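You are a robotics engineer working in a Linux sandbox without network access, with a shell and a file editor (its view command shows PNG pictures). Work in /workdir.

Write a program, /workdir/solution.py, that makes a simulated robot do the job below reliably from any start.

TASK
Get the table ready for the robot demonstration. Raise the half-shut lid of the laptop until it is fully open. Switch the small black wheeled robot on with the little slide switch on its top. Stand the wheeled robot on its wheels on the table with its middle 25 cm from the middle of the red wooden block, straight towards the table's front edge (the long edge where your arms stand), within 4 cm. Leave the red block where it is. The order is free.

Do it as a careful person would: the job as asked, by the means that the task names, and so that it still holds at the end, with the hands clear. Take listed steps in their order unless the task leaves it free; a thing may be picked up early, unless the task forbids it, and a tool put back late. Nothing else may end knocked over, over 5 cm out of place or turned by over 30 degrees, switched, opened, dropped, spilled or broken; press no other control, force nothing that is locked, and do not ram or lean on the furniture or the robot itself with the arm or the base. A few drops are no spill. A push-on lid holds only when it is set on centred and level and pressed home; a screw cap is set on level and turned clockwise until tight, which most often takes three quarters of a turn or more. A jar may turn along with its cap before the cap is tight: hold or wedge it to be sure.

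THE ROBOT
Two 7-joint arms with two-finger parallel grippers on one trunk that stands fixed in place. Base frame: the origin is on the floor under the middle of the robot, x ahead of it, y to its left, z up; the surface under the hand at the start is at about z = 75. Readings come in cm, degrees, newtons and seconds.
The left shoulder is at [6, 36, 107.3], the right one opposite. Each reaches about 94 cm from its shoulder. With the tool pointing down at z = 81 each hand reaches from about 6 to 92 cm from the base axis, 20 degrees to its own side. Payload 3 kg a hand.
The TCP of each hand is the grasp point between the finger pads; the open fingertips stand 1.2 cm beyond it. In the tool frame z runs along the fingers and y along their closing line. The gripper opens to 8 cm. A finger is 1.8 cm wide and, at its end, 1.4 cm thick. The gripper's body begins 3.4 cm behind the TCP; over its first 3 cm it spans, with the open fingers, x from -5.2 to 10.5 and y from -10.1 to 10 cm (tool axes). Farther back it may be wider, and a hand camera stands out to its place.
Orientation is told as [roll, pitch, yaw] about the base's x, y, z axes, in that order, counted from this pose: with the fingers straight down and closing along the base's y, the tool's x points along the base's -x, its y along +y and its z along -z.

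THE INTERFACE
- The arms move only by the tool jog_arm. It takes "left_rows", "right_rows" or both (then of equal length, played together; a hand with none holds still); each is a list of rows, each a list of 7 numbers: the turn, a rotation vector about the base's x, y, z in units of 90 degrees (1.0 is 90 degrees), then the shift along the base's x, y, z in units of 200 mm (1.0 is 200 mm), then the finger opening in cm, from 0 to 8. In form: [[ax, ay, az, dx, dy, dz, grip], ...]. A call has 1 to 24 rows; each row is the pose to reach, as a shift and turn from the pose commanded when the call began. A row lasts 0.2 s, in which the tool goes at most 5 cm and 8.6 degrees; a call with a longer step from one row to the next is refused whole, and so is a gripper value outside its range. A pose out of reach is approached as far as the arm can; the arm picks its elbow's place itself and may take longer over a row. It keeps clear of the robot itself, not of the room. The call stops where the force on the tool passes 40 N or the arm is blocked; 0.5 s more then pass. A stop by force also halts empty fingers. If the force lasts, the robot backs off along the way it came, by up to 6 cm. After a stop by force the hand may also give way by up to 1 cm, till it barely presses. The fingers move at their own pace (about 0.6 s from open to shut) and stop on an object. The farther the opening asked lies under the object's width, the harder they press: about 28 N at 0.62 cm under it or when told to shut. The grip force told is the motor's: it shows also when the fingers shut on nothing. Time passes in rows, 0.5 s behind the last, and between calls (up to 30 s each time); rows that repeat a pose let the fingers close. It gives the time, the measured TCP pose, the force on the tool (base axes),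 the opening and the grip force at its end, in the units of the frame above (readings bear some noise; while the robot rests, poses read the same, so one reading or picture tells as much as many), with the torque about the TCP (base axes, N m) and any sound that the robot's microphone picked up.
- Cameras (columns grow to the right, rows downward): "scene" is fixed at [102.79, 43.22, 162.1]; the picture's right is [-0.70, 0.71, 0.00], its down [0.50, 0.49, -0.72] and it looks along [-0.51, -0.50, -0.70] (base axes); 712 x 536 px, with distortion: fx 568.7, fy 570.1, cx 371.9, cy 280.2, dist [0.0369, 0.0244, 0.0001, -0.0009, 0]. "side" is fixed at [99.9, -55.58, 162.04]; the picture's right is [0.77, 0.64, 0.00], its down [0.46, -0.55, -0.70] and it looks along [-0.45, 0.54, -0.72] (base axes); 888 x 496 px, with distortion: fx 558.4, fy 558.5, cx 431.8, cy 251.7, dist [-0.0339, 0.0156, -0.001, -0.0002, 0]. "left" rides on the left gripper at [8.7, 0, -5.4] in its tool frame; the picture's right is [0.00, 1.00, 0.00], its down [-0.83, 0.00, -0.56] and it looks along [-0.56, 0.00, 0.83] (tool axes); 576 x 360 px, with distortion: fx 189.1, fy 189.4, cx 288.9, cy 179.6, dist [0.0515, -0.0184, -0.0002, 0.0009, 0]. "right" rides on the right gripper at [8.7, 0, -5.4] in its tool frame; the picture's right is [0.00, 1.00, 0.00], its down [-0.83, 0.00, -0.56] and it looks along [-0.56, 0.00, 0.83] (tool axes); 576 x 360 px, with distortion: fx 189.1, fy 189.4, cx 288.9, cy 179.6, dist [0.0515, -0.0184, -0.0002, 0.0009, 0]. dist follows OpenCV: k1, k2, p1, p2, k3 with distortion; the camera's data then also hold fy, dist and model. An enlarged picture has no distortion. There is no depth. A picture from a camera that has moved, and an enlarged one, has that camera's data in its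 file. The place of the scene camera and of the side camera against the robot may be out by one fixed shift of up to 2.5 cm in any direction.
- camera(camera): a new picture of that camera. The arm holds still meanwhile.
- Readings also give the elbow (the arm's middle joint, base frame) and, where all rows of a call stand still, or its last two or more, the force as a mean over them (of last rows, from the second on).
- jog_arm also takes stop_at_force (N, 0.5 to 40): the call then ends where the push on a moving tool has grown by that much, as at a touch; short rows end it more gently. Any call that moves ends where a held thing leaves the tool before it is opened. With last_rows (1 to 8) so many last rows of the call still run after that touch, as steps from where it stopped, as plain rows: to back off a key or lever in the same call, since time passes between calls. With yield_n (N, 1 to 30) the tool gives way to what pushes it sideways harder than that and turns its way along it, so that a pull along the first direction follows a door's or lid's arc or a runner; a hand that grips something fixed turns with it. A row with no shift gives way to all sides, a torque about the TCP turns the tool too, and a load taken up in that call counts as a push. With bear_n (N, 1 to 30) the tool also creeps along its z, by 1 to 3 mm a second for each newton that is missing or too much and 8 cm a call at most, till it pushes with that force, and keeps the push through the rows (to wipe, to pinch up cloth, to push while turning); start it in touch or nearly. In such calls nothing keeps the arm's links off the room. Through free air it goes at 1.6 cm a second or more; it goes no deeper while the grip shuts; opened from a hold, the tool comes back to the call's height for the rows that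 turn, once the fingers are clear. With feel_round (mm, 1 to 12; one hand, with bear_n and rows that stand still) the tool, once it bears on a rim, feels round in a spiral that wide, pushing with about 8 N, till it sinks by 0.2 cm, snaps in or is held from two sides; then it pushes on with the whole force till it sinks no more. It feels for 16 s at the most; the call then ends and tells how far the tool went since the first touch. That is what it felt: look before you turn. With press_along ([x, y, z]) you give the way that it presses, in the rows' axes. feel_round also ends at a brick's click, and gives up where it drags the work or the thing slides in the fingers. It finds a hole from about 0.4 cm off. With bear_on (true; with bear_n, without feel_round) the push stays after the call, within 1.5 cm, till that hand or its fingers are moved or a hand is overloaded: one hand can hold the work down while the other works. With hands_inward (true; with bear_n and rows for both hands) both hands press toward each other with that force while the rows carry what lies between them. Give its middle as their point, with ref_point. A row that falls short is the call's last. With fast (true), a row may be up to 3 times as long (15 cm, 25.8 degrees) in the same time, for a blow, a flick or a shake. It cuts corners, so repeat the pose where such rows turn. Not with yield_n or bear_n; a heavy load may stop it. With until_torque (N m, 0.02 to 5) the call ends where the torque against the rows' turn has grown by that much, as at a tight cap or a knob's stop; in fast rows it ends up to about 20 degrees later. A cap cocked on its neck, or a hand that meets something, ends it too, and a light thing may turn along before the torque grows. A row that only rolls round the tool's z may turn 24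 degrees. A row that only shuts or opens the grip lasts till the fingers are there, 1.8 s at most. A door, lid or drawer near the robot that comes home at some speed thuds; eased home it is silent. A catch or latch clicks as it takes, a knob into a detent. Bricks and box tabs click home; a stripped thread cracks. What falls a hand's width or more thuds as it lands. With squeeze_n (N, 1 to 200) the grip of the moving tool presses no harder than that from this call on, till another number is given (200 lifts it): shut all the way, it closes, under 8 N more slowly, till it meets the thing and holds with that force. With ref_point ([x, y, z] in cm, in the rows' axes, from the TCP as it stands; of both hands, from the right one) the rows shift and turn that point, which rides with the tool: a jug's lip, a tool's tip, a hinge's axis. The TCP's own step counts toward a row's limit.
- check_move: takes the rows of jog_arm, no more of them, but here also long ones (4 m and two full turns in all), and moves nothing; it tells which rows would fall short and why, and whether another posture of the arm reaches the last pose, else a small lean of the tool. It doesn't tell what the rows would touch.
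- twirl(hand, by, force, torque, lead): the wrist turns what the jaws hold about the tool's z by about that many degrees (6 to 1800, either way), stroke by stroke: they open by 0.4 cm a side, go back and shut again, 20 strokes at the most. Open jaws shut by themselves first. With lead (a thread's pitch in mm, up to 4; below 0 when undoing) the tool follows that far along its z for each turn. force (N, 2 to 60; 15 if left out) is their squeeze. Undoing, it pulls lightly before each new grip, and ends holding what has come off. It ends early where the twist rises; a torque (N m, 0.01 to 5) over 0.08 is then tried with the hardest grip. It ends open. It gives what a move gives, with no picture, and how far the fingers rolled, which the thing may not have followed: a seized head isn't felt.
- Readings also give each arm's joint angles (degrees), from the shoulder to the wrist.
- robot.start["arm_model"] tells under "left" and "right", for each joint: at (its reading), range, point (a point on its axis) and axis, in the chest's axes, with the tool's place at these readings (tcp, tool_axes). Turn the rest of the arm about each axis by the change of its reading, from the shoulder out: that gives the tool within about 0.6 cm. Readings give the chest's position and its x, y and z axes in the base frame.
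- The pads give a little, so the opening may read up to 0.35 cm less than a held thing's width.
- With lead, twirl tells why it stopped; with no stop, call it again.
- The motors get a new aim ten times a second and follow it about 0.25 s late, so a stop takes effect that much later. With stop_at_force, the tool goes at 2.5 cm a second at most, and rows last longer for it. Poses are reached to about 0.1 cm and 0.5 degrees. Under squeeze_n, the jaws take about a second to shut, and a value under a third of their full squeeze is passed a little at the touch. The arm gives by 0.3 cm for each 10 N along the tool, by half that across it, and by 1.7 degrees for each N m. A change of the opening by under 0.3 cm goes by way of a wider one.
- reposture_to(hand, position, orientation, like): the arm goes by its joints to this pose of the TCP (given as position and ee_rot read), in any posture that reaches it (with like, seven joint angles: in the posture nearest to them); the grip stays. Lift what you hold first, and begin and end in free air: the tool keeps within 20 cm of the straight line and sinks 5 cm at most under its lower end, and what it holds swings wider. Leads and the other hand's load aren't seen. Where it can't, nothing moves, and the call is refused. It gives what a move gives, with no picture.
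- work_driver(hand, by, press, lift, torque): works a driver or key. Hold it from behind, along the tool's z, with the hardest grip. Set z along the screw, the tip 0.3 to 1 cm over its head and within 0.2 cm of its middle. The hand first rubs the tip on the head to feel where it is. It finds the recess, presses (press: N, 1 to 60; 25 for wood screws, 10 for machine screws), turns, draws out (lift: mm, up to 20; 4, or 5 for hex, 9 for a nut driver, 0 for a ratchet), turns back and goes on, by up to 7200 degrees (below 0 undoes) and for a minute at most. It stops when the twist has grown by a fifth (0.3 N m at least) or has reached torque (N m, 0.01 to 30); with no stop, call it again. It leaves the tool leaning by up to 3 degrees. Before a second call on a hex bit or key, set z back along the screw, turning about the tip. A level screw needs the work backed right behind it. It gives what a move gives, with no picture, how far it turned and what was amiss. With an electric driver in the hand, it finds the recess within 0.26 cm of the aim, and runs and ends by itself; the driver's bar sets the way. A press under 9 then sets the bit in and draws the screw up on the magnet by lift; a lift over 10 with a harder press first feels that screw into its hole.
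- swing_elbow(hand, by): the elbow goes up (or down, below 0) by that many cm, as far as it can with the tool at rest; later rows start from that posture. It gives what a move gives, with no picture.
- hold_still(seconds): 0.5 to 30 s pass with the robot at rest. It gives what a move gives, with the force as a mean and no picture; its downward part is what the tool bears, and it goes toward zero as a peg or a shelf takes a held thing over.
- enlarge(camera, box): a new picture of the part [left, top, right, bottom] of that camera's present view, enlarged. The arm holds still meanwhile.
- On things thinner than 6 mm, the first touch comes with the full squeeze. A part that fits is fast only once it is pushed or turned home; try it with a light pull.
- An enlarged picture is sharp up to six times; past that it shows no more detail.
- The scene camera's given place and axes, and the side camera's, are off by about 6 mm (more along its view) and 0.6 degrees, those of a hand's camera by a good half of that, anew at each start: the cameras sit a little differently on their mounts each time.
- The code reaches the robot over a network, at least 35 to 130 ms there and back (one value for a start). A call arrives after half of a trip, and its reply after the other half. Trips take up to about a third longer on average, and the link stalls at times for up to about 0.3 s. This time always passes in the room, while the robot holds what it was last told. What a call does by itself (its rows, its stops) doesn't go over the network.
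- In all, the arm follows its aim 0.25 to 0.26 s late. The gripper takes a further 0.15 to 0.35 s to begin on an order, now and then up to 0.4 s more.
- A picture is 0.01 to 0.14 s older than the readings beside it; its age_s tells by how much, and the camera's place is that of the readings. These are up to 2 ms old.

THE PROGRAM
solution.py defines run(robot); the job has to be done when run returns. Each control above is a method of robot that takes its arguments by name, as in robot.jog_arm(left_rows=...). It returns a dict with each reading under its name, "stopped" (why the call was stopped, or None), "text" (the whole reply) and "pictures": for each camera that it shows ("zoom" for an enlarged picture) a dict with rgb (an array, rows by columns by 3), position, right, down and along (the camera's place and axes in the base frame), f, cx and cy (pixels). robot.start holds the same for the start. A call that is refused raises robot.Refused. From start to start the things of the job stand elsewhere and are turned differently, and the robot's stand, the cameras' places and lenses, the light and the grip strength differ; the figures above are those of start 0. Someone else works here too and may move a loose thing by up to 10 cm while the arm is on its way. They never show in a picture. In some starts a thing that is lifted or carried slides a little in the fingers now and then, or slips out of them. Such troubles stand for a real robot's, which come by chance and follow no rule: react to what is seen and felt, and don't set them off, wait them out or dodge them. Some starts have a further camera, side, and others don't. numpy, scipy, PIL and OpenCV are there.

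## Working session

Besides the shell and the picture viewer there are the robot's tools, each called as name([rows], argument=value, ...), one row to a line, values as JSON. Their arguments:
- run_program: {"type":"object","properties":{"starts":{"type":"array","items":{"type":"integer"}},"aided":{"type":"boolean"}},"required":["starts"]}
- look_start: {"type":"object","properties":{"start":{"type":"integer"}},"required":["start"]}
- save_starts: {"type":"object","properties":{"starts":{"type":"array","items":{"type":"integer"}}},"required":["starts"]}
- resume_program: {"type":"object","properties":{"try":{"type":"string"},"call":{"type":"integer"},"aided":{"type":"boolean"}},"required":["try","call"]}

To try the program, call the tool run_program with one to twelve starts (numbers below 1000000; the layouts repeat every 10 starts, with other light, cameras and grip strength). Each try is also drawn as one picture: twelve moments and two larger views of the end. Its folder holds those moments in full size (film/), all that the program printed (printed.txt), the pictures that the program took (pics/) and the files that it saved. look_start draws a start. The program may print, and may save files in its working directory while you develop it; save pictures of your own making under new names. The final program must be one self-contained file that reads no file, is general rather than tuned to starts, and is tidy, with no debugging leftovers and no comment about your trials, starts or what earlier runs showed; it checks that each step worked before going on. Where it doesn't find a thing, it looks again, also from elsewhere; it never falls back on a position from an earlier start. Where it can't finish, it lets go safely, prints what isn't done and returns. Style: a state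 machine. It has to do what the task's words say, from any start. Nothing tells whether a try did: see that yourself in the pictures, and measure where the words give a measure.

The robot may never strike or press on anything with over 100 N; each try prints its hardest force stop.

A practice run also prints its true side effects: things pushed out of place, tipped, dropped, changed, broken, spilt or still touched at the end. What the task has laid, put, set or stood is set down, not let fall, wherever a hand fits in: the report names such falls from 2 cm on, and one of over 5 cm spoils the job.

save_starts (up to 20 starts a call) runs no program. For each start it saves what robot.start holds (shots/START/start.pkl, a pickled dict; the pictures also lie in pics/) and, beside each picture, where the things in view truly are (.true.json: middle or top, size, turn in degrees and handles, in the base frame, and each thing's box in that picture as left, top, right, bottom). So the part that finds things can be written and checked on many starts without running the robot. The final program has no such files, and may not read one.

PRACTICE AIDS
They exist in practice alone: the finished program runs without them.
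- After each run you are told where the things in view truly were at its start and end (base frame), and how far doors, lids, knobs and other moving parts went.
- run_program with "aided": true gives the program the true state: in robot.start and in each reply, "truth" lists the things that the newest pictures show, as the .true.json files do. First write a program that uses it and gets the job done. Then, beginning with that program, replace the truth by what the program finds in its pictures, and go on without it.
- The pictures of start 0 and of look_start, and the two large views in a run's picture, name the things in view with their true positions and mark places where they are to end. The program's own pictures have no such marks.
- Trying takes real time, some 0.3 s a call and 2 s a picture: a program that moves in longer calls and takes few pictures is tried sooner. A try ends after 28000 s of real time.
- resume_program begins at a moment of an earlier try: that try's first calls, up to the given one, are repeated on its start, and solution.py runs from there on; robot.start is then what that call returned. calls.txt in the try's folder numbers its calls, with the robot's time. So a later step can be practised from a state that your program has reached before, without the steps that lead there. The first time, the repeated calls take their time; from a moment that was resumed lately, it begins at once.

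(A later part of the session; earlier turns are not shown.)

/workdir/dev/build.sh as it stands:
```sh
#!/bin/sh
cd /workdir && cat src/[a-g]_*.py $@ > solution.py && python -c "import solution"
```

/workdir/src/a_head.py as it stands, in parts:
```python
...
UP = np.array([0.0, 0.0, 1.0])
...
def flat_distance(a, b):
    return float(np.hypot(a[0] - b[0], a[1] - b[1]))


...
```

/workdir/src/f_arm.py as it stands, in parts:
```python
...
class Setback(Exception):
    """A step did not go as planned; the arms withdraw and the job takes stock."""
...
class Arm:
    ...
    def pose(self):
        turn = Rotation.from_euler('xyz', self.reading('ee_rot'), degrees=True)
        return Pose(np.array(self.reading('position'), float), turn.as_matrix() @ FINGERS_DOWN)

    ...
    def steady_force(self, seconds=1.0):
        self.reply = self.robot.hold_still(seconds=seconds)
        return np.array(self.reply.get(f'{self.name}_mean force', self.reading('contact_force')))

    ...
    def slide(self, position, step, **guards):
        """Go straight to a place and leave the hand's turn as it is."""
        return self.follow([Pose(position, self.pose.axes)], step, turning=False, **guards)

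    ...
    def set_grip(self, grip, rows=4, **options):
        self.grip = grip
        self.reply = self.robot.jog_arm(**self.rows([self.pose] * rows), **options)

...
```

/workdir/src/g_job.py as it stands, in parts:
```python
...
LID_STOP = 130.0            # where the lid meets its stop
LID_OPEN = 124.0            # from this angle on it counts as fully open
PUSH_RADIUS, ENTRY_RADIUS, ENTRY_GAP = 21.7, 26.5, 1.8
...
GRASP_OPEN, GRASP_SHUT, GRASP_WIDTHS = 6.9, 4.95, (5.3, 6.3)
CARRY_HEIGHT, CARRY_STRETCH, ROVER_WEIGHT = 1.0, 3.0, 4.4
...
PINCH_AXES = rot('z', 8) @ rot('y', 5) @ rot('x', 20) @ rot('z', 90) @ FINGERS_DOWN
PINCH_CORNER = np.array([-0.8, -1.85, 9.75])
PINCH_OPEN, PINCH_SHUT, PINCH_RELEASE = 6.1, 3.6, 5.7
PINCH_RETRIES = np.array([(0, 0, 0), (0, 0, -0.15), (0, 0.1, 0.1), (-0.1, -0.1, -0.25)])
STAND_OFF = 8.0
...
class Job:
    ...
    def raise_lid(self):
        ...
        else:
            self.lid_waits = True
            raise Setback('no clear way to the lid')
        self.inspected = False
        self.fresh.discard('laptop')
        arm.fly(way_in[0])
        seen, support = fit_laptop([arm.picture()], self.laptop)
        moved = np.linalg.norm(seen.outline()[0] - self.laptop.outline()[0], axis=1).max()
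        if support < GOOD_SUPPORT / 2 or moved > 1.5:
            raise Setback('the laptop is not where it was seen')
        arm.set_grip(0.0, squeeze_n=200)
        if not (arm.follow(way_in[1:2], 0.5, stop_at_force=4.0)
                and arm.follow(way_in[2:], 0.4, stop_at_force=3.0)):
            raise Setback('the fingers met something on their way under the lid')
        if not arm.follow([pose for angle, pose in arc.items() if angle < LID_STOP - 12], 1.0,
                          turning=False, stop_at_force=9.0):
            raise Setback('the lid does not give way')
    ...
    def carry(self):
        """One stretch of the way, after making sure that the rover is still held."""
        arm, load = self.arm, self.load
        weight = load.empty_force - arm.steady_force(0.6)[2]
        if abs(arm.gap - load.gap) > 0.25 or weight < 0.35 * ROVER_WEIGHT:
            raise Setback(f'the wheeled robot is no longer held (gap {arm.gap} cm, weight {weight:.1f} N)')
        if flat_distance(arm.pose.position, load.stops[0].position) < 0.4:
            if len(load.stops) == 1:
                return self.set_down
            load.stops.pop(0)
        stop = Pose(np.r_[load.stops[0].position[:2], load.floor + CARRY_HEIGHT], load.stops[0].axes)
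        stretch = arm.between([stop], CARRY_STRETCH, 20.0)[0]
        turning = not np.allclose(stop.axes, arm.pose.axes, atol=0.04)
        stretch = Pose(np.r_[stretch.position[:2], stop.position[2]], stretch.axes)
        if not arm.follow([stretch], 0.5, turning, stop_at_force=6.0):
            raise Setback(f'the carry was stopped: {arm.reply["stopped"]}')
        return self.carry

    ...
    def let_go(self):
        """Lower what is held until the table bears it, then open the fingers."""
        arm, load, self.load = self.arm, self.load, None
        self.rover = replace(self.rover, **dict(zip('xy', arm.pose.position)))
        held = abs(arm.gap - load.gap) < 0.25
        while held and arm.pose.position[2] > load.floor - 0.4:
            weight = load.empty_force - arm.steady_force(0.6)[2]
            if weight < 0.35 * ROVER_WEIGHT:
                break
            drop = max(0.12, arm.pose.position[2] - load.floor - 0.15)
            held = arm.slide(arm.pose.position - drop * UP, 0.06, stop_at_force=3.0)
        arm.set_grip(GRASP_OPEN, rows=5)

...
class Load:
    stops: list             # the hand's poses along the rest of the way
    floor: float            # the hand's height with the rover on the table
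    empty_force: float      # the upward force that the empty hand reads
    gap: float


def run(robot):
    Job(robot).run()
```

run_program(starts=[0,1,2,3,4,5,6], aided=true)

```text
start 0: the program ran to its end; ended at 142 s after 101 calls; force stops 0; side effects: none; picture: runs/015_start0/film.png
truly, at the start (base frame, cm): laptop lid middle [85.7, -15.3, 83.4], turned to 35.0 degrees (shut 0.0, open 105.0); wheeled robot middle [54.0, -9.7, 81.4], turned -140.0 degrees; table middle [69.5, 40.0, 37.5], turned -90.0 degrees; obstacle block middle [58.8, 18.3, 79.5], turned 0.0 degrees; right robot wheel middle [58.8, -12.5, 77.9], turned to -0.0 degrees (shut 0.0, open 360.0); left robot wheel middle [52.1, -4.4, 77.9], turned to -0.0 degrees (shut 0.0, open 360.0); right arrow key middle [75.7, -23.5, 76.2], slid to -0.0 (shut 0.0, open 0.2)
truly, at the end (base frame, cm): laptop lid middle [85.7, -15.3, 83.4], turned to 35.0 degrees (shut 0.0, open 105.0); robot power switch middle [54.0, -11.9, 84.6], slid to 0.7 (shut 0.0, open 0.7); wheeled robot middle [52.6, -10.6, 81.4], turned -148.0 degrees; table middle [69.5, 40.0, 37.5], turned -90.0 degrees; right robot wheel middle [57.0, -14.1, 77.9], turned to -29.7 degrees (shut 0.0, open 360.0); left robot wheel middle [51.3, -5.1, 77.9], turned to -12.9 degrees (shut 0.0, open 360.0); right arrow key middle [75.7, -23.5, 76.2], slid to -0.0 (shut 0.0, open 0.2); down arrow key middle [77.0, -22.1, 76.2], slid to -0.0 (shut 0.0, open 0.2); up arrow key middle [78.3, -20.7, 76.2], slid to -0.0 (shut 0.0, open 0.2); trackpad middle [79.4, -9.6, 76.2], slid to -0.0 (shut 0.0, open 0.1); left arrow key middle [79.5, -19.3, 76.2], slid to -0.0 (shut 0.0, open 0.2); second shift key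 middle [77.9, -23.9, 76.2], slid to -0.0 (shut 0.0, open 0.2); menu key middle [80.8, -17.9, 76.2], slid to -0.0 (shut 0.0, open 0.2); slash key middle [80.0, -21.6, 76.2], slid to -0.0 (shut 0.0, open 0.2); enter key middle [79.0, -25.6, 76.2], slid to -0.0 (shut 0.0, open 0.2); full stop key middle [81.3, -20.2, 76.2], slid to -0.0 (shut 0.0, open 0.2)
truly, parts that move: laptop lid turns from 0 (shut) to 105 (open) degrees: 35 at the start, 35 to 35 on the way, 35 at the end; right robot wheel turns from 0 (shut) to 360 (open) degrees: -0 at the start, -29.7 to -0 on the way, -29.7 at the end; left robot wheel turns from 0 (shut) to 360 (open) degrees: -0 at the start, -12.9 to -0 on the way, -12.9 at the end; right arrow key slides from 0 (shut) to 2 (open) mm: -0 at the start, -0 to -0 on the way, -0 at the end; trackpad slides from 0 (shut) to 1 (open) mm: -0 at the start, -0 to -0 on the way, -0 at the end; down arrow key slides from 0 (shut) to 2 (open) mm: -0 at the start, -0 to -0 on the way, -0 at the end; up arrow key slides from 0 (shut) to 2 (open) mm: -0 at the start, -0 to -0 on the way, -0 at the end; left arrow key slides from 0 (shut) to 2 (open) mm: -0 at the start, -0 to -0 on the way, -0 at the end

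start 1: the program ran to its end; ended at 248 s after 169 calls; force stops 0; side effects: none; picture: runs/015_start1/film.png
truly, at the start (base frame, cm): laptop lid middle [85.7, -20.3, 83.4], turned to 35.0 degrees (shut 0.0, open 105.0); robot power switch middle [55.1, -16.2, 84.6], slid to 0.0 (shut 0.0, open 0.7); wheeled robot middle [54.0, -14.7, 81.4], turned -140.0 degrees; table middle [69.5, 35.0, 37.5], turned -90.0 degrees; obstacle block middle [59.8, 22.3, 79.5], turned 0.0 degrees; right robot wheel middle [58.8, -17.5, 77.9], turned to -0.0 degrees (shut 0.0, open 360.0); right arrow key middle [75.7, -28.5, 76.2], slid to -0.0 (shut 0.0, open 0.2); down arrow key middle [77.0, -27.1, 76.2], slid to -0.0 (shut 0.0, open 0.2); second shift key middle [77.9, -28.9, 76.2], slid to -0.0 (shut 0.0, open 0.2); enter key middle [79.0, -30.6, 76.2], slid to -0.0 (shut 0.0, open 0.2); left robot wheel middle [52.1, -9.4, 77.9], turned to -0.0 degrees (shut 0.0, open 360.0); backslash key middle [79.9, -32.4, 76.2], slid to -0.0 (shut 0.0, open 0.2)
truly, at the end (base frame, cm): laptop lid middle [85.7, -20.3, 83.4], turned to 35.0 degrees (shut 0.0, open 105.0); robot power switch middle [52.4, -17.5, 84.6], slid to 0.7 (shut 0.0, open 0.7); wheeled robot middle [51.2, -16.1, 81.4], turned -157.0 degrees; table middle [69.5, 35.0, 37.5], turned -90.0 degrees; right robot wheel middle [55.0, -20.2, 77.9], turned to -36.4 degrees (shut 0.0, open 360.0); left robot wheel middle [50.8, -10.4, 77.9], turned to -23.2 degrees (shut 0.0, open 360.0); right arrow key middle [75.7, -28.5, 76.2], slid to -0.0 (shut 0.0, open 0.2); down arrow key middle [77.0, -27.1, 76.2], slid to -0.0 (shut 0.0, open 0.2); up arrow key middle [78.3, -25.7, 76.2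], slid to -0.0 (shut 0.0, open 0.2); trackpad middle [79.4, -14.6, 76.2], slid to -0.0 (shut 0.0, open 0.1); second shift key middle [77.9, -28.9, 76.2], slid to -0.0 (shut 0.0, open 0.2); left arrow key middle [79.5, -24.3, 76.2], slid to -0.0 (shut 0.0, open 0.2); menu key middle [80.8, -22.9, 76.2], slid to -0.0 (shut 0.0, open 0.2); slash key middle [80.0, -26.6, 76.2], slid to -0.0 (shut 0.0, open 0.2); enter key middle [79.0, -30.6, 76.2], slid to -0.0 (shut 0.0, open 0.2); full stop key middle [81.3, -25.2, 76.2], slid to -0.0 (shut 0.0, open 0.2)
truly, parts that move: laptop lid turns from 0 (shut) to 105 (open) degrees: 35 at the start, 35 to 35 on the way, 35 at the end; robot power switch slides from 0 (shut) to 7 (open) mm: 0 at the start, 0 to 7 on the way, 7 at the end; right robot wheel turns from 0 (shut) to 360 (open) degrees: -0 at the start, -36.4 to -0 on the way, -36.4 at the end; right arrow key slides from 0 (shut) to 2 (open) mm: -0 at the start, -0 to -0 on the way, -0 at the end; down arrow key slides from 0 (shut) to 2 (open) mm: -0 at the start, -0 to -0 on the way, -0 at the end; second shift key slides from 0 (shut) to 2 (open) mm: -0 at the start, -0 to -0 on the way, -0 at the end; enter key slides from 0 (shut) to 2 (open) mm: -0 at the start, -0 to -0 on the way, -0 at the end; left robot wheel turns from 0 (shut) to 360 (open) degrees: -0 at the start, -23.2 to -0 on the way, -23.2 at the end

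start 2: the program ran to its end; ended at 95 s after 67 calls; force stops 0; side effects: none; picture: runs/015_start2/film.png
truly, at the start (base frame, cm): laptop lid middle [85.7, -10.3, 83.4], turned to 35.0 degrees (shut 0.0, open 105.0); wheeled robot middle [54.0, -4.7, 81.4], turned -140.0 degrees; table middle [69.5, 45.0, 37.5], turned -90.0 degrees; obstacle block middle [56.4, 26.4, 79.5], turned 0.0 degrees; left robot wheel middle [52.1, 0.6, 77.9], turned to -0.0 degrees (shut 0.0, open 360.0)
truly, at the end (base frame, cm): laptop lid middle [85.7, -10.3, 83.4], turned to 35.0 degrees (shut 0.0, open 105.0); robot power switch middle [55.3, -6.0, 84.6], slid to 0.7 (shut 0.0, open 0.7); wheeled robot middle [53.7, -4.8, 81.4], turned -142.0 degrees; table middle [69.5, 45.0, 37.5], turned -90.0 degrees; right robot wheel middle [58.5, -7.9, 77.9], turned to -4.6 degrees (shut 0.0, open 360.0); left robot wheel middle [51.9, 0.5, 77.9], turned to 0.1 degrees (shut 0.0, open 360.0); right arrow key middle [75.7, -18.5, 76.2], slid to -0.0 (shut 0.0, open 0.2); down arrow key middle [77.0, -17.1, 76.2], slid to -0.0 (shut 0.0, open 0.2); trackpad middle [79.4, -4.6, 76.2], slid to -0.0 (shut 0.0, open 0.1); up arrow key middle [78.3, -15.7, 76.2], slid to -0.0 (shut 0.0, open 0.2); left arrow key middle [79.5, -14.3, 76.2], slid to -0.0 (shut 0.0, open 0.2); second shift key middle [77.9, -18.9, 76.2], slid to -0.0 (shut 0.0, open 0.2); menu key middle [80.8, -12.9, 76.2], slid to -0.0 (shut 0.0, open 0.2); slash key middle [80.0, -16.7, 76.2], slid to -0.0 (shut 0.0, open 0.2); full stop key middle [81.3, -15.3, 76.2], slid to -0.0 (shut 0.0, open 0.2); enter key middle [79.0, -20.6, 76.2], slid to -0.0 (shut 0.0, open 0.2)
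truly, parts that move: laptop lid turns from 0 (shut) to 105 (open) degrees: 35 at the start, 35 to 35 on the way, 35 at the end; left robot wheel turns from 0 (shut) to 360 (open) degrees: -0 at the start, -0 to 0.1 on the way, 0.1 at the end; right robot wheel turns from 0 (shut) to 360 (open) degrees: -0 at the start, -4.6 to -0 on the way, -4.6 at the end; trackpad slides from 0 (shut) to 1 (open) mm: -0 at the start, -0 to -0 on the way, -0 at the end; right arrow key slides from 0 (shut) to 2 (open) mm: -0 at the start, -0 to -0 on the way, -0 at the end; down arrow key slides from 0 (shut) to 2 (open) mm: -0 at the start, -0 to -0 on the way, -0 at the end; up arrow key slides from 0 (shut) to 2 (open) mm: -0 at the start, -0 to -0 on the way, -0 at the end; second shift key slides from 0 (shut) to 2 (open) mm: -0 at the start, -0 to -0 on the way, -0 at the end

start 3: the program ran to its end; ended at 142 s after 99 calls; force stops 0; side effects: none; picture: runs/015_start3/film.png
truly, at the start (base frame, cm): laptop lid middle [85.7, -15.3, 83.4], turned to 35.0 degrees (shut 0.0, open 105.0); wheeled robot middle [54.0, -9.7, 81.4], turned -140.0 degrees; table middle [69.5, 40.0, 37.5], turned -90.0 degrees; obstacle block middle [56.6, 27.1, 79.5], turned 0.0 degrees; right robot wheel middle [58.8, -12.5, 77.9], turned to -0.0 degrees (shut 0.0, open 360.0); left robot wheel middle [52.1, -4.4, 77.9], turned to -0.0 degrees (shut 0.0, open 360.0); right arrow key middle [75.7, -23.5, 76.2], slid to -0.0 (shut 0.0, open 0.2); down arrow key middle [77.0, -22.1, 76.2], slid to -0.0 (shut 0.0, open 0.2)
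truly, at the end (base frame, cm): laptop lid middle [85.7, -15.3, 83.4], turned to 35.0 degrees (shut 0.0, open 105.0); robot power switch middle [55.4, -10.9, 84.6], slid to 0.7 (shut 0.0, open 0.7); wheeled robot middle [53.8, -9.8, 81.4], turned -142.0 degrees; table middle [69.5, 40.0, 37.5], turned -90.0 degrees; right robot wheel middle [58.5, -12.8, 77.9], turned to -4.8 degrees (shut 0.0, open 360.0); left robot wheel middle [52.0, -4.4, 77.9], turned to 0.5 degrees (shut 0.0, open 360.0); right arrow key middle [75.7, -23.5, 76.2], slid to -0.0 (shut 0.0, open 0.2); down arrow key middle [77.0, -22.1, 76.2], slid to -0.0 (shut 0.0, open 0.2); trackpad middle [79.4, -9.6, 76.2], slid to -0.0 (shut 0.0, open 0.1); up arrow key middle [78.3, -20.7, 76.2], slid to -0.0 (shut 0.0, open 0.2); left arrow key middle [79.5, -19.3, 76.2], slid to -0.0 (shut 0.0, open 0.2); second shift key middle [77.9, -23.9, 76.2], slid to -0.0 (shut 0.0, open 0.2); menu key middle [80.8, -17.9, 76.2], slid to -0.0 (shut 0.0, open 0.2); slash key middle [80.0, -21.6, 76.2], slid to -0.0 (shut 0.0, open 0.2); full stop key middle [81.3, -20.2, 76.2], slid to -0.0 (shut 0.0, open 0.2); enter key middle [79.0, -25.6, 76.2], slid to -0.0 (shut 0.0, open 0.2)
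truly, parts that move: laptop lid turns from 0 (shut) to 105 (open) degrees: 35 at the start, 35 to 35 on the way, 35 at the end; right robot wheel turns from 0 (shut) to 360 (open) degrees: -0 at the start, -4.8 to -0 on the way, -4.8 at the end; left robot wheel turns from 0 (shut) to 360 (open) degrees: -0 at the start, -0 to 0.5 on the way, 0.5 at the end; right arrow key slides from 0 (shut) to 2 (open) mm: -0 at the start, -0 to -0 on the way, -0 at the end; down arrow key slides from 0 (shut) to 2 (open) mm: -0 at the start, -0 to -0 on the way, -0 at the end; trackpad slides from 0 (shut) to 1 (open) mm: -0 at the start, -0 to -0 on the way, -0 at the end; up arrow key slides from 0 (shut) to 2 (open) mm: -0 at the start, -0 to -0 on the way, -0 at the end; left arrow key slides from 0 (shut) to 2 (open) mm: -0 at the start, -0 to -0 on the way, -0 at the end
the fingers met something on their way to the switch

start 4: the program ran to its end; ended at 94 s after 67 calls; force stops 0; side effects: none; picture: runs/015_start4/film.png
truly, at the start (base frame, cm): laptop lid middle [85.7, -15.3, 83.4], turned to 35.0 degrees (shut 0.0, open 105.0); wheeled robot middle [54.0, -9.7, 81.4], turned -140.0 degrees; table middle [69.5, 40.0, 37.5], turned -90.0 degrees; obstacle block middle [61.8, 16.2, 79.5], turned 0.0 degrees
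truly, at the end (base frame, cm): laptop lid middle [85.7, -15.3, 83.4], turned to 35.0 degrees (shut 0.0, open 105.0); robot power switch middle [55.6, -10.8, 84.6], slid to 0.7 (shut 0.0, open 0.7); wheeled robot middle [54.0, -9.7, 81.4], turned -140.0 degrees; table middle [69.5, 40.0, 37.5], turned -90.0 degrees; right robot wheel middle [58.8, -12.6, 77.9], turned to -0.2 degrees (shut 0.0, open 360.0); left robot wheel middle [52.1, -4.4, 77.9], turned to 0.3 degrees (shut 0.0, open 360.0); right arrow key middle [75.7, -23.5, 76.2], slid to -0.0 (shut 0.0, open 0.2); down arrow key middle [77.0, -22.1, 76.2], slid to -0.0 (shut 0.0, open 0.2); trackpad middle [79.4, -9.6, 76.2], slid to -0.0 (shut 0.0, open 0.1); up arrow key middle [78.3, -20.7, 76.2], slid to -0.0 (shut 0.0, open 0.2); left arrow key middle [79.5, -19.3, 76.2], slid to -0.0 (shut 0.0, open 0.2); second shift key middle [77.9, -23.9, 76.2], slid to -0.0 (shut 0.0, open 0.2); menu key middle [80.8, -17.9, 76.2], slid to -0.0 (shut 0.0, open 0.2); slash key middle [80.0, -21.7, 76.2], slid to -0.0 (shut 0.0, open 0.2); full stop key middle [81.3, -20.3, 76.2], slid to -0.0 (shut 0.0, open 0.2); enter key middle [79.0, -25.6, 76.2], slid to -0.0 (shut 0.0, open 0.2)
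truly, parts that move: laptop lid turns from 0 (shut) to 105 (open) degrees: 35 at the start, 35 to 35 on the way, 35 at the end; left robot wheel turns from 0 (shut) to 360 (open) degrees: -0 at the start, -0 to 0.3 on the way, 0.3 at the end; right robot wheel turns from 0 (shut) to 360 (open) degrees: -0 at the start, -0.2 to -0 on the way, -0.2 at the end; trackpad slides from 0 (shut) to 1 (open) mm: -0 at the start, -0 to -0 on the way, -0 at the end; right arrow key slides from 0 (shut) to 2 (open) mm: -0 at the start, -0 to -0 on the way, -0 at the end; down arrow key slides from 0 (shut) to 2 (open) mm: -0 at the start, -0 to -0 on the way, -0 at the end; up arrow key slides from 0 (shut) to 2 (open) mm: -0 at the start, -0 to -0 on the way, -0 at the end; left arrow key slides from 0 (shut) to 2 (open) mm: -0 at the start, -0 to -0 on the way, -0 at the end

start 5: the program ran to its end; ended at 94 s after 67 calls; force stops 0; side effects: none; picture: runs/015_start5/film.png
truly, at the start (base frame, cm): laptop lid middle [85.7, -15.3, 83.4], turned to 35.0 degrees (shut 0.0, open 105.0); robot power switch middle [55.1, -11.2, 84.6], slid to 0.0 (shut 0.0, open 0.7); wheeled robot middle [54.0, -9.7, 81.4], turned -140.0 degrees; table middle [69.5, 40.0, 37.5], turned -90.0 degrees; obstacle block middle [62.2, 17.9, 79.5], turned 0.0 degrees
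truly, at the end (base frame, cm): laptop lid middle [85.7, -15.3, 83.4], turned to 35.0 degrees (shut 0.0, open 105.0); robot power switch middle [54.9, -11.3, 84.6], slid to 0.7 (shut 0.0, open 0.7); wheeled robot middle [53.4, -10.1, 81.4], turned -143.0 degrees; table middle [69.5, 40.0, 37.5], turned -90.0 degrees; right robot wheel middle [58.0, -13.2, 77.9], turned to -10.0 degrees (shut 0.0, open 360.0); left robot wheel middle [51.7, -4.7, 77.9], turned to -6.5 degrees (shut 0.0, open 360.0); right arrow key middle [75.7, -23.5, 76.2], slid to -0.0 (shut 0.0, open 0.2); down arrow key middle [77.0, -22.1, 76.2], slid to -0.0 (shut 0.0, open 0.2); trackpad middle [79.4, -9.6, 76.2], slid to -0.0 (shut 0.0, open 0.1); up arrow key middle [78.3, -20.7, 76.2], slid to -0.0 (shut 0.0, open 0.2); left arrow key middle [79.5, -19.3, 76.2], slid to -0.0 (shut 0.0, open 0.2); second shift key middle [77.9, -23.9, 76.2], slid to -0.0 (shut 0.0, open 0.2); menu key middle [80.8, -17.9, 76.2], slid to -0.0 (shut 0.0, open 0.2); slash key middle [80.0, -21.6, 76.2], slid to -0.0 (shut 0.0, open 0.2); full stop key middle [81.3, -20.2, 76.2], slid to -0.0 (shut 0.0, open 0.2); enter key middle [79.0, -25.6, 76.2], slid to -0.0 (shut 0.0, open 0.2)
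truly, parts that move: laptop lid turns from 0 (shut) to 105 (open) degrees: 35 at the start, 35 to 35 on the way, 35 at the end; robot power switch slides from 0 (shut) to 7 (open) mm: 0 at the start, 0 to 7 on the way, 7 at the end; left robot wheel turns from 0 (shut) to 360 (open) degrees: -0 at the start, -6.5 to -0 on the way, -6.5 at the end; right robot wheel turns from 0 (shut) to 360 (open) degrees: -0 at the start, -10 to -0 on the way, -10 at the end; trackpad slides from 0 (shut) to 1 (open) mm: -0 at the start, -0 to -0 on the way, -0 at the end; right arrow key slides from 0 (shut) to 2 (open) mm: -0 at the start, -0 to -0 on the way, -0 at the end; down arrow key slides from 0 (shut) to 2 (open) mm: -0 at the start, -0 to -0 on the way, -0 at the end; up arrow key slides from 0 (shut) to 2 (open) mm: -0 at the start, -0 to -0 on the way, -0 at the end

start 6: the program ran to its end; ended at 149 s after 101 calls; force stops 0; side effects: none; picture: runs/015_start6/film.png
truly, at the start (base frame, cm): laptop lid middle [85.7, -20.3, 83.4], turned to 35.0 degrees (shut 0.0, open 105.0); robot power switch middle [55.1, -16.2, 84.6], slid to 0.0 (shut 0.0, open 0.7); wheeled robot middle [54.0, -14.7, 81.4], turned -140.0 degrees; table middle [69.5, 35.0, 37.5], turned -90.0 degrees; obstacle block middle [63.3, 10.8, 79.5], turned 0.0 degrees; right robot wheel middle [58.8, -17.5, 77.9], turned to -0.0 degrees (shut 0.0, open 360.0); right arrow key middle [75.7, -28.5, 76.2], slid to -0.0 (shut 0.0, open 0.2); down arrow key middle [77.0, -27.1, 76.2], slid to -0.0 (shut 0.0, open 0.2); second shift key middle [77.9, -28.9, 76.2], slid to -0.0 (shut 0.0, open 0.2); enter key middle [79.0, -30.6, 76.2], slid to -0.0 (shut 0.0, open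 0.2); backslash key middle [79.9, -32.4, 76.2], slid to -0.0 (shut 0.0, open 0.2); up arrow key middle [78.3, -25.7, 76.2], slid to -0.0 (shut 0.0, open 0.2); left robot wheel middle [52.1, -9.4, 77.9], turned to -0.0 degrees (shut 0.0, open 360.0); slash key middle [80.0, -26.6, 76.2], slid to -0.0 (shut 0.0, open 0.2); close bracket key middle [81.2, -31.0, 76.2], slid to -0.0 (shut 0.0, open 0.2); quote key middle [80.7, -28.6, 76.2], slid to -0.0 (shut 0.0, open 0.2)
truly, at the end (base frame, cm): laptop lid middle [85.7, -20.3, 83.4], turned to 35.0 degrees (shut 0.0, open 105.0); robot power switch middle [55.4, -15.9, 84.6], slid to 0.7 (shut 0.0, open 0.7); wheeled robot middle [53.8, -14.8, 81.4], turned -142.0 degrees; table middle [69.5, 35.0, 37.5], turned -90.0 degrees; right robot wheel middle [58.6, -17.8, 77.9], turned to -1.3 degrees (shut 0.0, open 360.0); left robot wheel middle [52.0, -9.5, 77.9], turned to -1.2 degrees (shut 0.0, open 360.0); right arrow key middle [75.7, -28.5, 76.2], slid to -0.0 (shut 0.0, open 0.2); down arrow key middle [77.0, -27.1, 76.2], slid to -0.0 (shut 0.0, open 0.2); trackpad middle [79.4, -14.6, 76.2], slid to -0.0 (shut 0.0, open 0.1); up arrow key middle [78.3, -25.7, 76.2], slid to -0.0 (shut 0.0, open 0.2); left arrow key middle [79.5, -24.3, 76.2], slid to -0.0 (shut 0.0, open 0.2); second shift key middle [77.9, -28.9, 76.2], slid to -0.0 (shut 0.0, open 0.2); menu key middle [80.8, -22.9, 76.2], slid to -0.0 (shut 0.0, open 0.2); slash key middle [80.0, -26.6, 76.2], slid to -0.0 (shut 0.0, open 0.2); full stop key middle [81.3, -25.2, 76.2], slid to -0.0 (shut 0.0, open 0.2); enter key middle [79.0, -30.6, 76.2], slid to -0.0 (shut 0.0, open 0.2)
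truly, parts that move: laptop lid turns from 0 (shut) to 105 (open) degrees: 35 at the start, 35 to 35 on the way, 35 at the end; robot power switch slides from 0 (shut) to 7 (open) mm: 0 at the start, 0 to 7 on the way, 7 at the end; right robot wheel turns from 0 (shut) to 360 (open) degrees: -0 at the start, -1.3 to 2.4 on the way, -1.3 at the end; right arrow key slides from 0 (shut) to 2 (open) mm: -0 at the start, -0 to -0 on the way, -0 at the end; down arrow key slides from 0 (shut) to 2 (open) mm: -0 at the start, -0 to -0 on the way, -0 at the end; second shift key slides from 0 (shut) to 2 (open) mm: -0 at the start, -0 to -0 on the way, -0 at the end; enter key slides from 0 (shut) to 2 (open) mm: -0 at the start, -0 to -0 on the way, -0 at the end; backslash key slides from 0 (shut) to 2 (open) mm: -0 at the start, -0 to -0 on the way, -0 at the end
```

```bash
cd /workdir; for s in 0 1 2 3 4 5 6; do echo "-- $s"; grep -e corner -e RESULT -e STOP -e "squeeze_n': 5" -e '!!' runs/015_start$s/trace.txt | sed -e 's/.*squeeze_n.*\( F .*\)/   pinch\1/' -e 's/.*\( F .*STOP\).*/   \1/' | cut -c1-120; done
```

```text
-- 0
  -> corner [-0.76 -1.94 10.15]
   pinch F [0.25, 0.01, 0.21] gap 3.51 1.1 
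  -> RESULT (0, 0, 0.45) False [-0.84  0.09 -0.03] -2.8
  -> corner [-0.97 -1.91 10.01]
   pinch F [0.41, 0.54, 0.94] gap 3.66 0.2  heard: click
  -> RESULT (0, 0, 0.35) True [-0.9   0.08  0.01] -4.4
-- 1
  -> corner [-0.77 -2.59  9.77]
   pinch F [0.3, 0.26, 0.07] gap 3.56 0.6 
  -> RESULT (0, -0.7, 0) False [-0.79  0.1   0.01] -4.0
  -> corner [-0.81 -2.45  9.94]
   pinch F [0.21, 0.05, 0.03] gap 3.74 0.2 
  -> RESULT (0, -0.55, 0) False [-0.75  0.1  -0.02] -4.0
  -> corner [-0.74 -2.32  9.64]
   pinch F [0.47, 0.18, 0.07] gap 3.57 0.5 
  -> RESULT (0, -0.4, 0) False [-0.77  0.08 -0.01] -3.1
  -> corner [-0.84 -2.04  9.62]
   pinch F [0.27, 0.02, 0.01] gap 3.57 0.2  heard: click
  -> RESULT (0, -0.25, 0) True [-0.83  0.18 -0.01] -5.2
-- 2
    F [0.5, -0.3, 0.4] gap 6.08 0.2 STOP
  -> corner [-0.76 -1.89  9.42]
   pinch F [0.01, 0.05, 1.56] gap 4.73 6.5  heard: click
  -> RESULT (0, 0, -0.4) True [-0.33  0.05 -0.01] -1.7
-- 3
    F [0.3, 0.8, -0.1] gap 6.12 0.1 STOP
!!  the fingers met something on their way to the switch
  -> RESULT (0, 0.4, 0) False [-0.01 -0.01  0.01] -0.0
    F [0.8, -1.1, 0.2] gap 6.11 0.1 STOP
  -> corner [-0.75 -1.6   9.73]
   pinch F [0.12, -0.17, 0.05] gap 4.73 4.5  heard: click
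  -> RESULT (0, 0.25, 0) True [-0.22  0.04  0.01] -1.7
-- 4
  -> corner [-0.44 -1.77  9.77]
   pinch F [0.37, 0.16, -0.03] gap 4.72 5.3  heard: click
  -> RESULT (0.4, 0, 0) True [-0.04  0.   -0.01] -0.1
-- 5
  -> corner [-1.2  -1.86  9.76]
   pinch F [0.08, 0.23, 0.17] gap 4.74 5.1  heard: click
  -> RESULT (-0.45, 0, 0) True [-0.76  0.07  0.01] -3.1
-- 6
  -> corner [-0.9  -2.08  9.46]
   pinch F [-0.26, -0.28, 0.07] gap 5.91 4.8 
    F [-0.6, 0.6, -0.8] gap 5.78 0.1 STOP
  -> RESULT (0, -0.3, -0.3) False [ 0.09 -0.03  0.02] 0.1
  -> corner [-0.78 -2.05  9.62]
   pinch F [0.18, 0.3, 1.31] gap 4.72 5.2  heard: click
  -> RESULT (0, -0.2, -0.2) True [-0.34  0.06  0.01] -1.7
```

```bash
cd /workdir && python - <<'E'
s=open('src/g_job.py').read()
s=s.replace("PINCH_CORNER = np.array([-0.8, -1.85, 9.75])","PINCH_CORNER = np.array([-0.68, -1.8, 9.68])")
s=s.replace("= 6.1, 3.6, 5.7","= 6.1, 4.1, 5.7")
s=s.replace("[(0, 0, 0), (0, 0, -0.15), (0, 0.1, 0.1), (-0.1, -0.1, -0.25)]","[(0, 0, 0), (0, 0.1, -0.1), (-0.15, -0.1, 0.1), (-0.1, 0, -0.2)]")
s=s.replace("LID_OPEN = 124.0 ","LID_OPEN = 126.0 ").replace("moved > 1.5","moved > 2.0")
a=s.index("        held = abs(arm.gap - load.gap) < 0.25"); b=s.index("        arm.set_grip(GRASP_OPEN, rows=5)")
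s=s[:a]+'''        touches = 0
        for _ in range(12):
            height = arm.pose.position[2] - load.floor
            if height < -0.4 or touches > (0 if height < 0.25 else 1) or not load.is_held(arm):
                break
            lower = arm.pose.position - max(0.15, height - 0.15) * UP
            touches += not arm.slide(lower, 0.06, stop_at_force=3.0)
'''+s[b:]
a=s.index("        weight = load.empty_force - arm.steady_force(0.6)[2]"); b=s.index("        if flat_distance(arm.pose.position, load.stops[0].position) < 0.4")
s=s[:a]+'''        if not load.is_held(arm):
            raise Setback('the wheeled robot has slipped in the fingers')
'''+s[b:]
s=s.replace('''    gap: float

''','''    gap: float

    def is_held(self, arm):
        """Whether the fingers are still as wide as they gripped, and bear the rover's weight."""
        weight = self.empty_force - arm.steady_force(0.6)[2]
        return abs(arm.gap - self.gap) < 0.25 and weight > 0.4 * ROVER_WEIGHT

''')
open('src/g_job.py','w').write(s)
E
dev/build.sh dev/dbg.py
cat > dev/res.py <<'E'
import sys,glob,re
for d in sorted(glob.glob(f'/workdir/runs/{sys.argv[1]}_*')):
    try: t=open(d+'/trace.txt').read()
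    except: continue
    print(d.split('/')[-1],'|',' '.join(re.findall(r'-> corner (\[.*?\])',t)),'| tips',' '.join(re.findall(r'-> tips (\[.*?\])',t)),'|',re.findall(r'-> fits \[\((\S+), ',t),re.findall(r'-> confirm \((\S+),.*\) (\d\.\d)',t),'lid',re.findall(r'-> laptop .* (\S+)\n',t),'stops',t.count('STOP'),re.findall(r'!! +(.*)',t))
E
```

```text
(no output)
```

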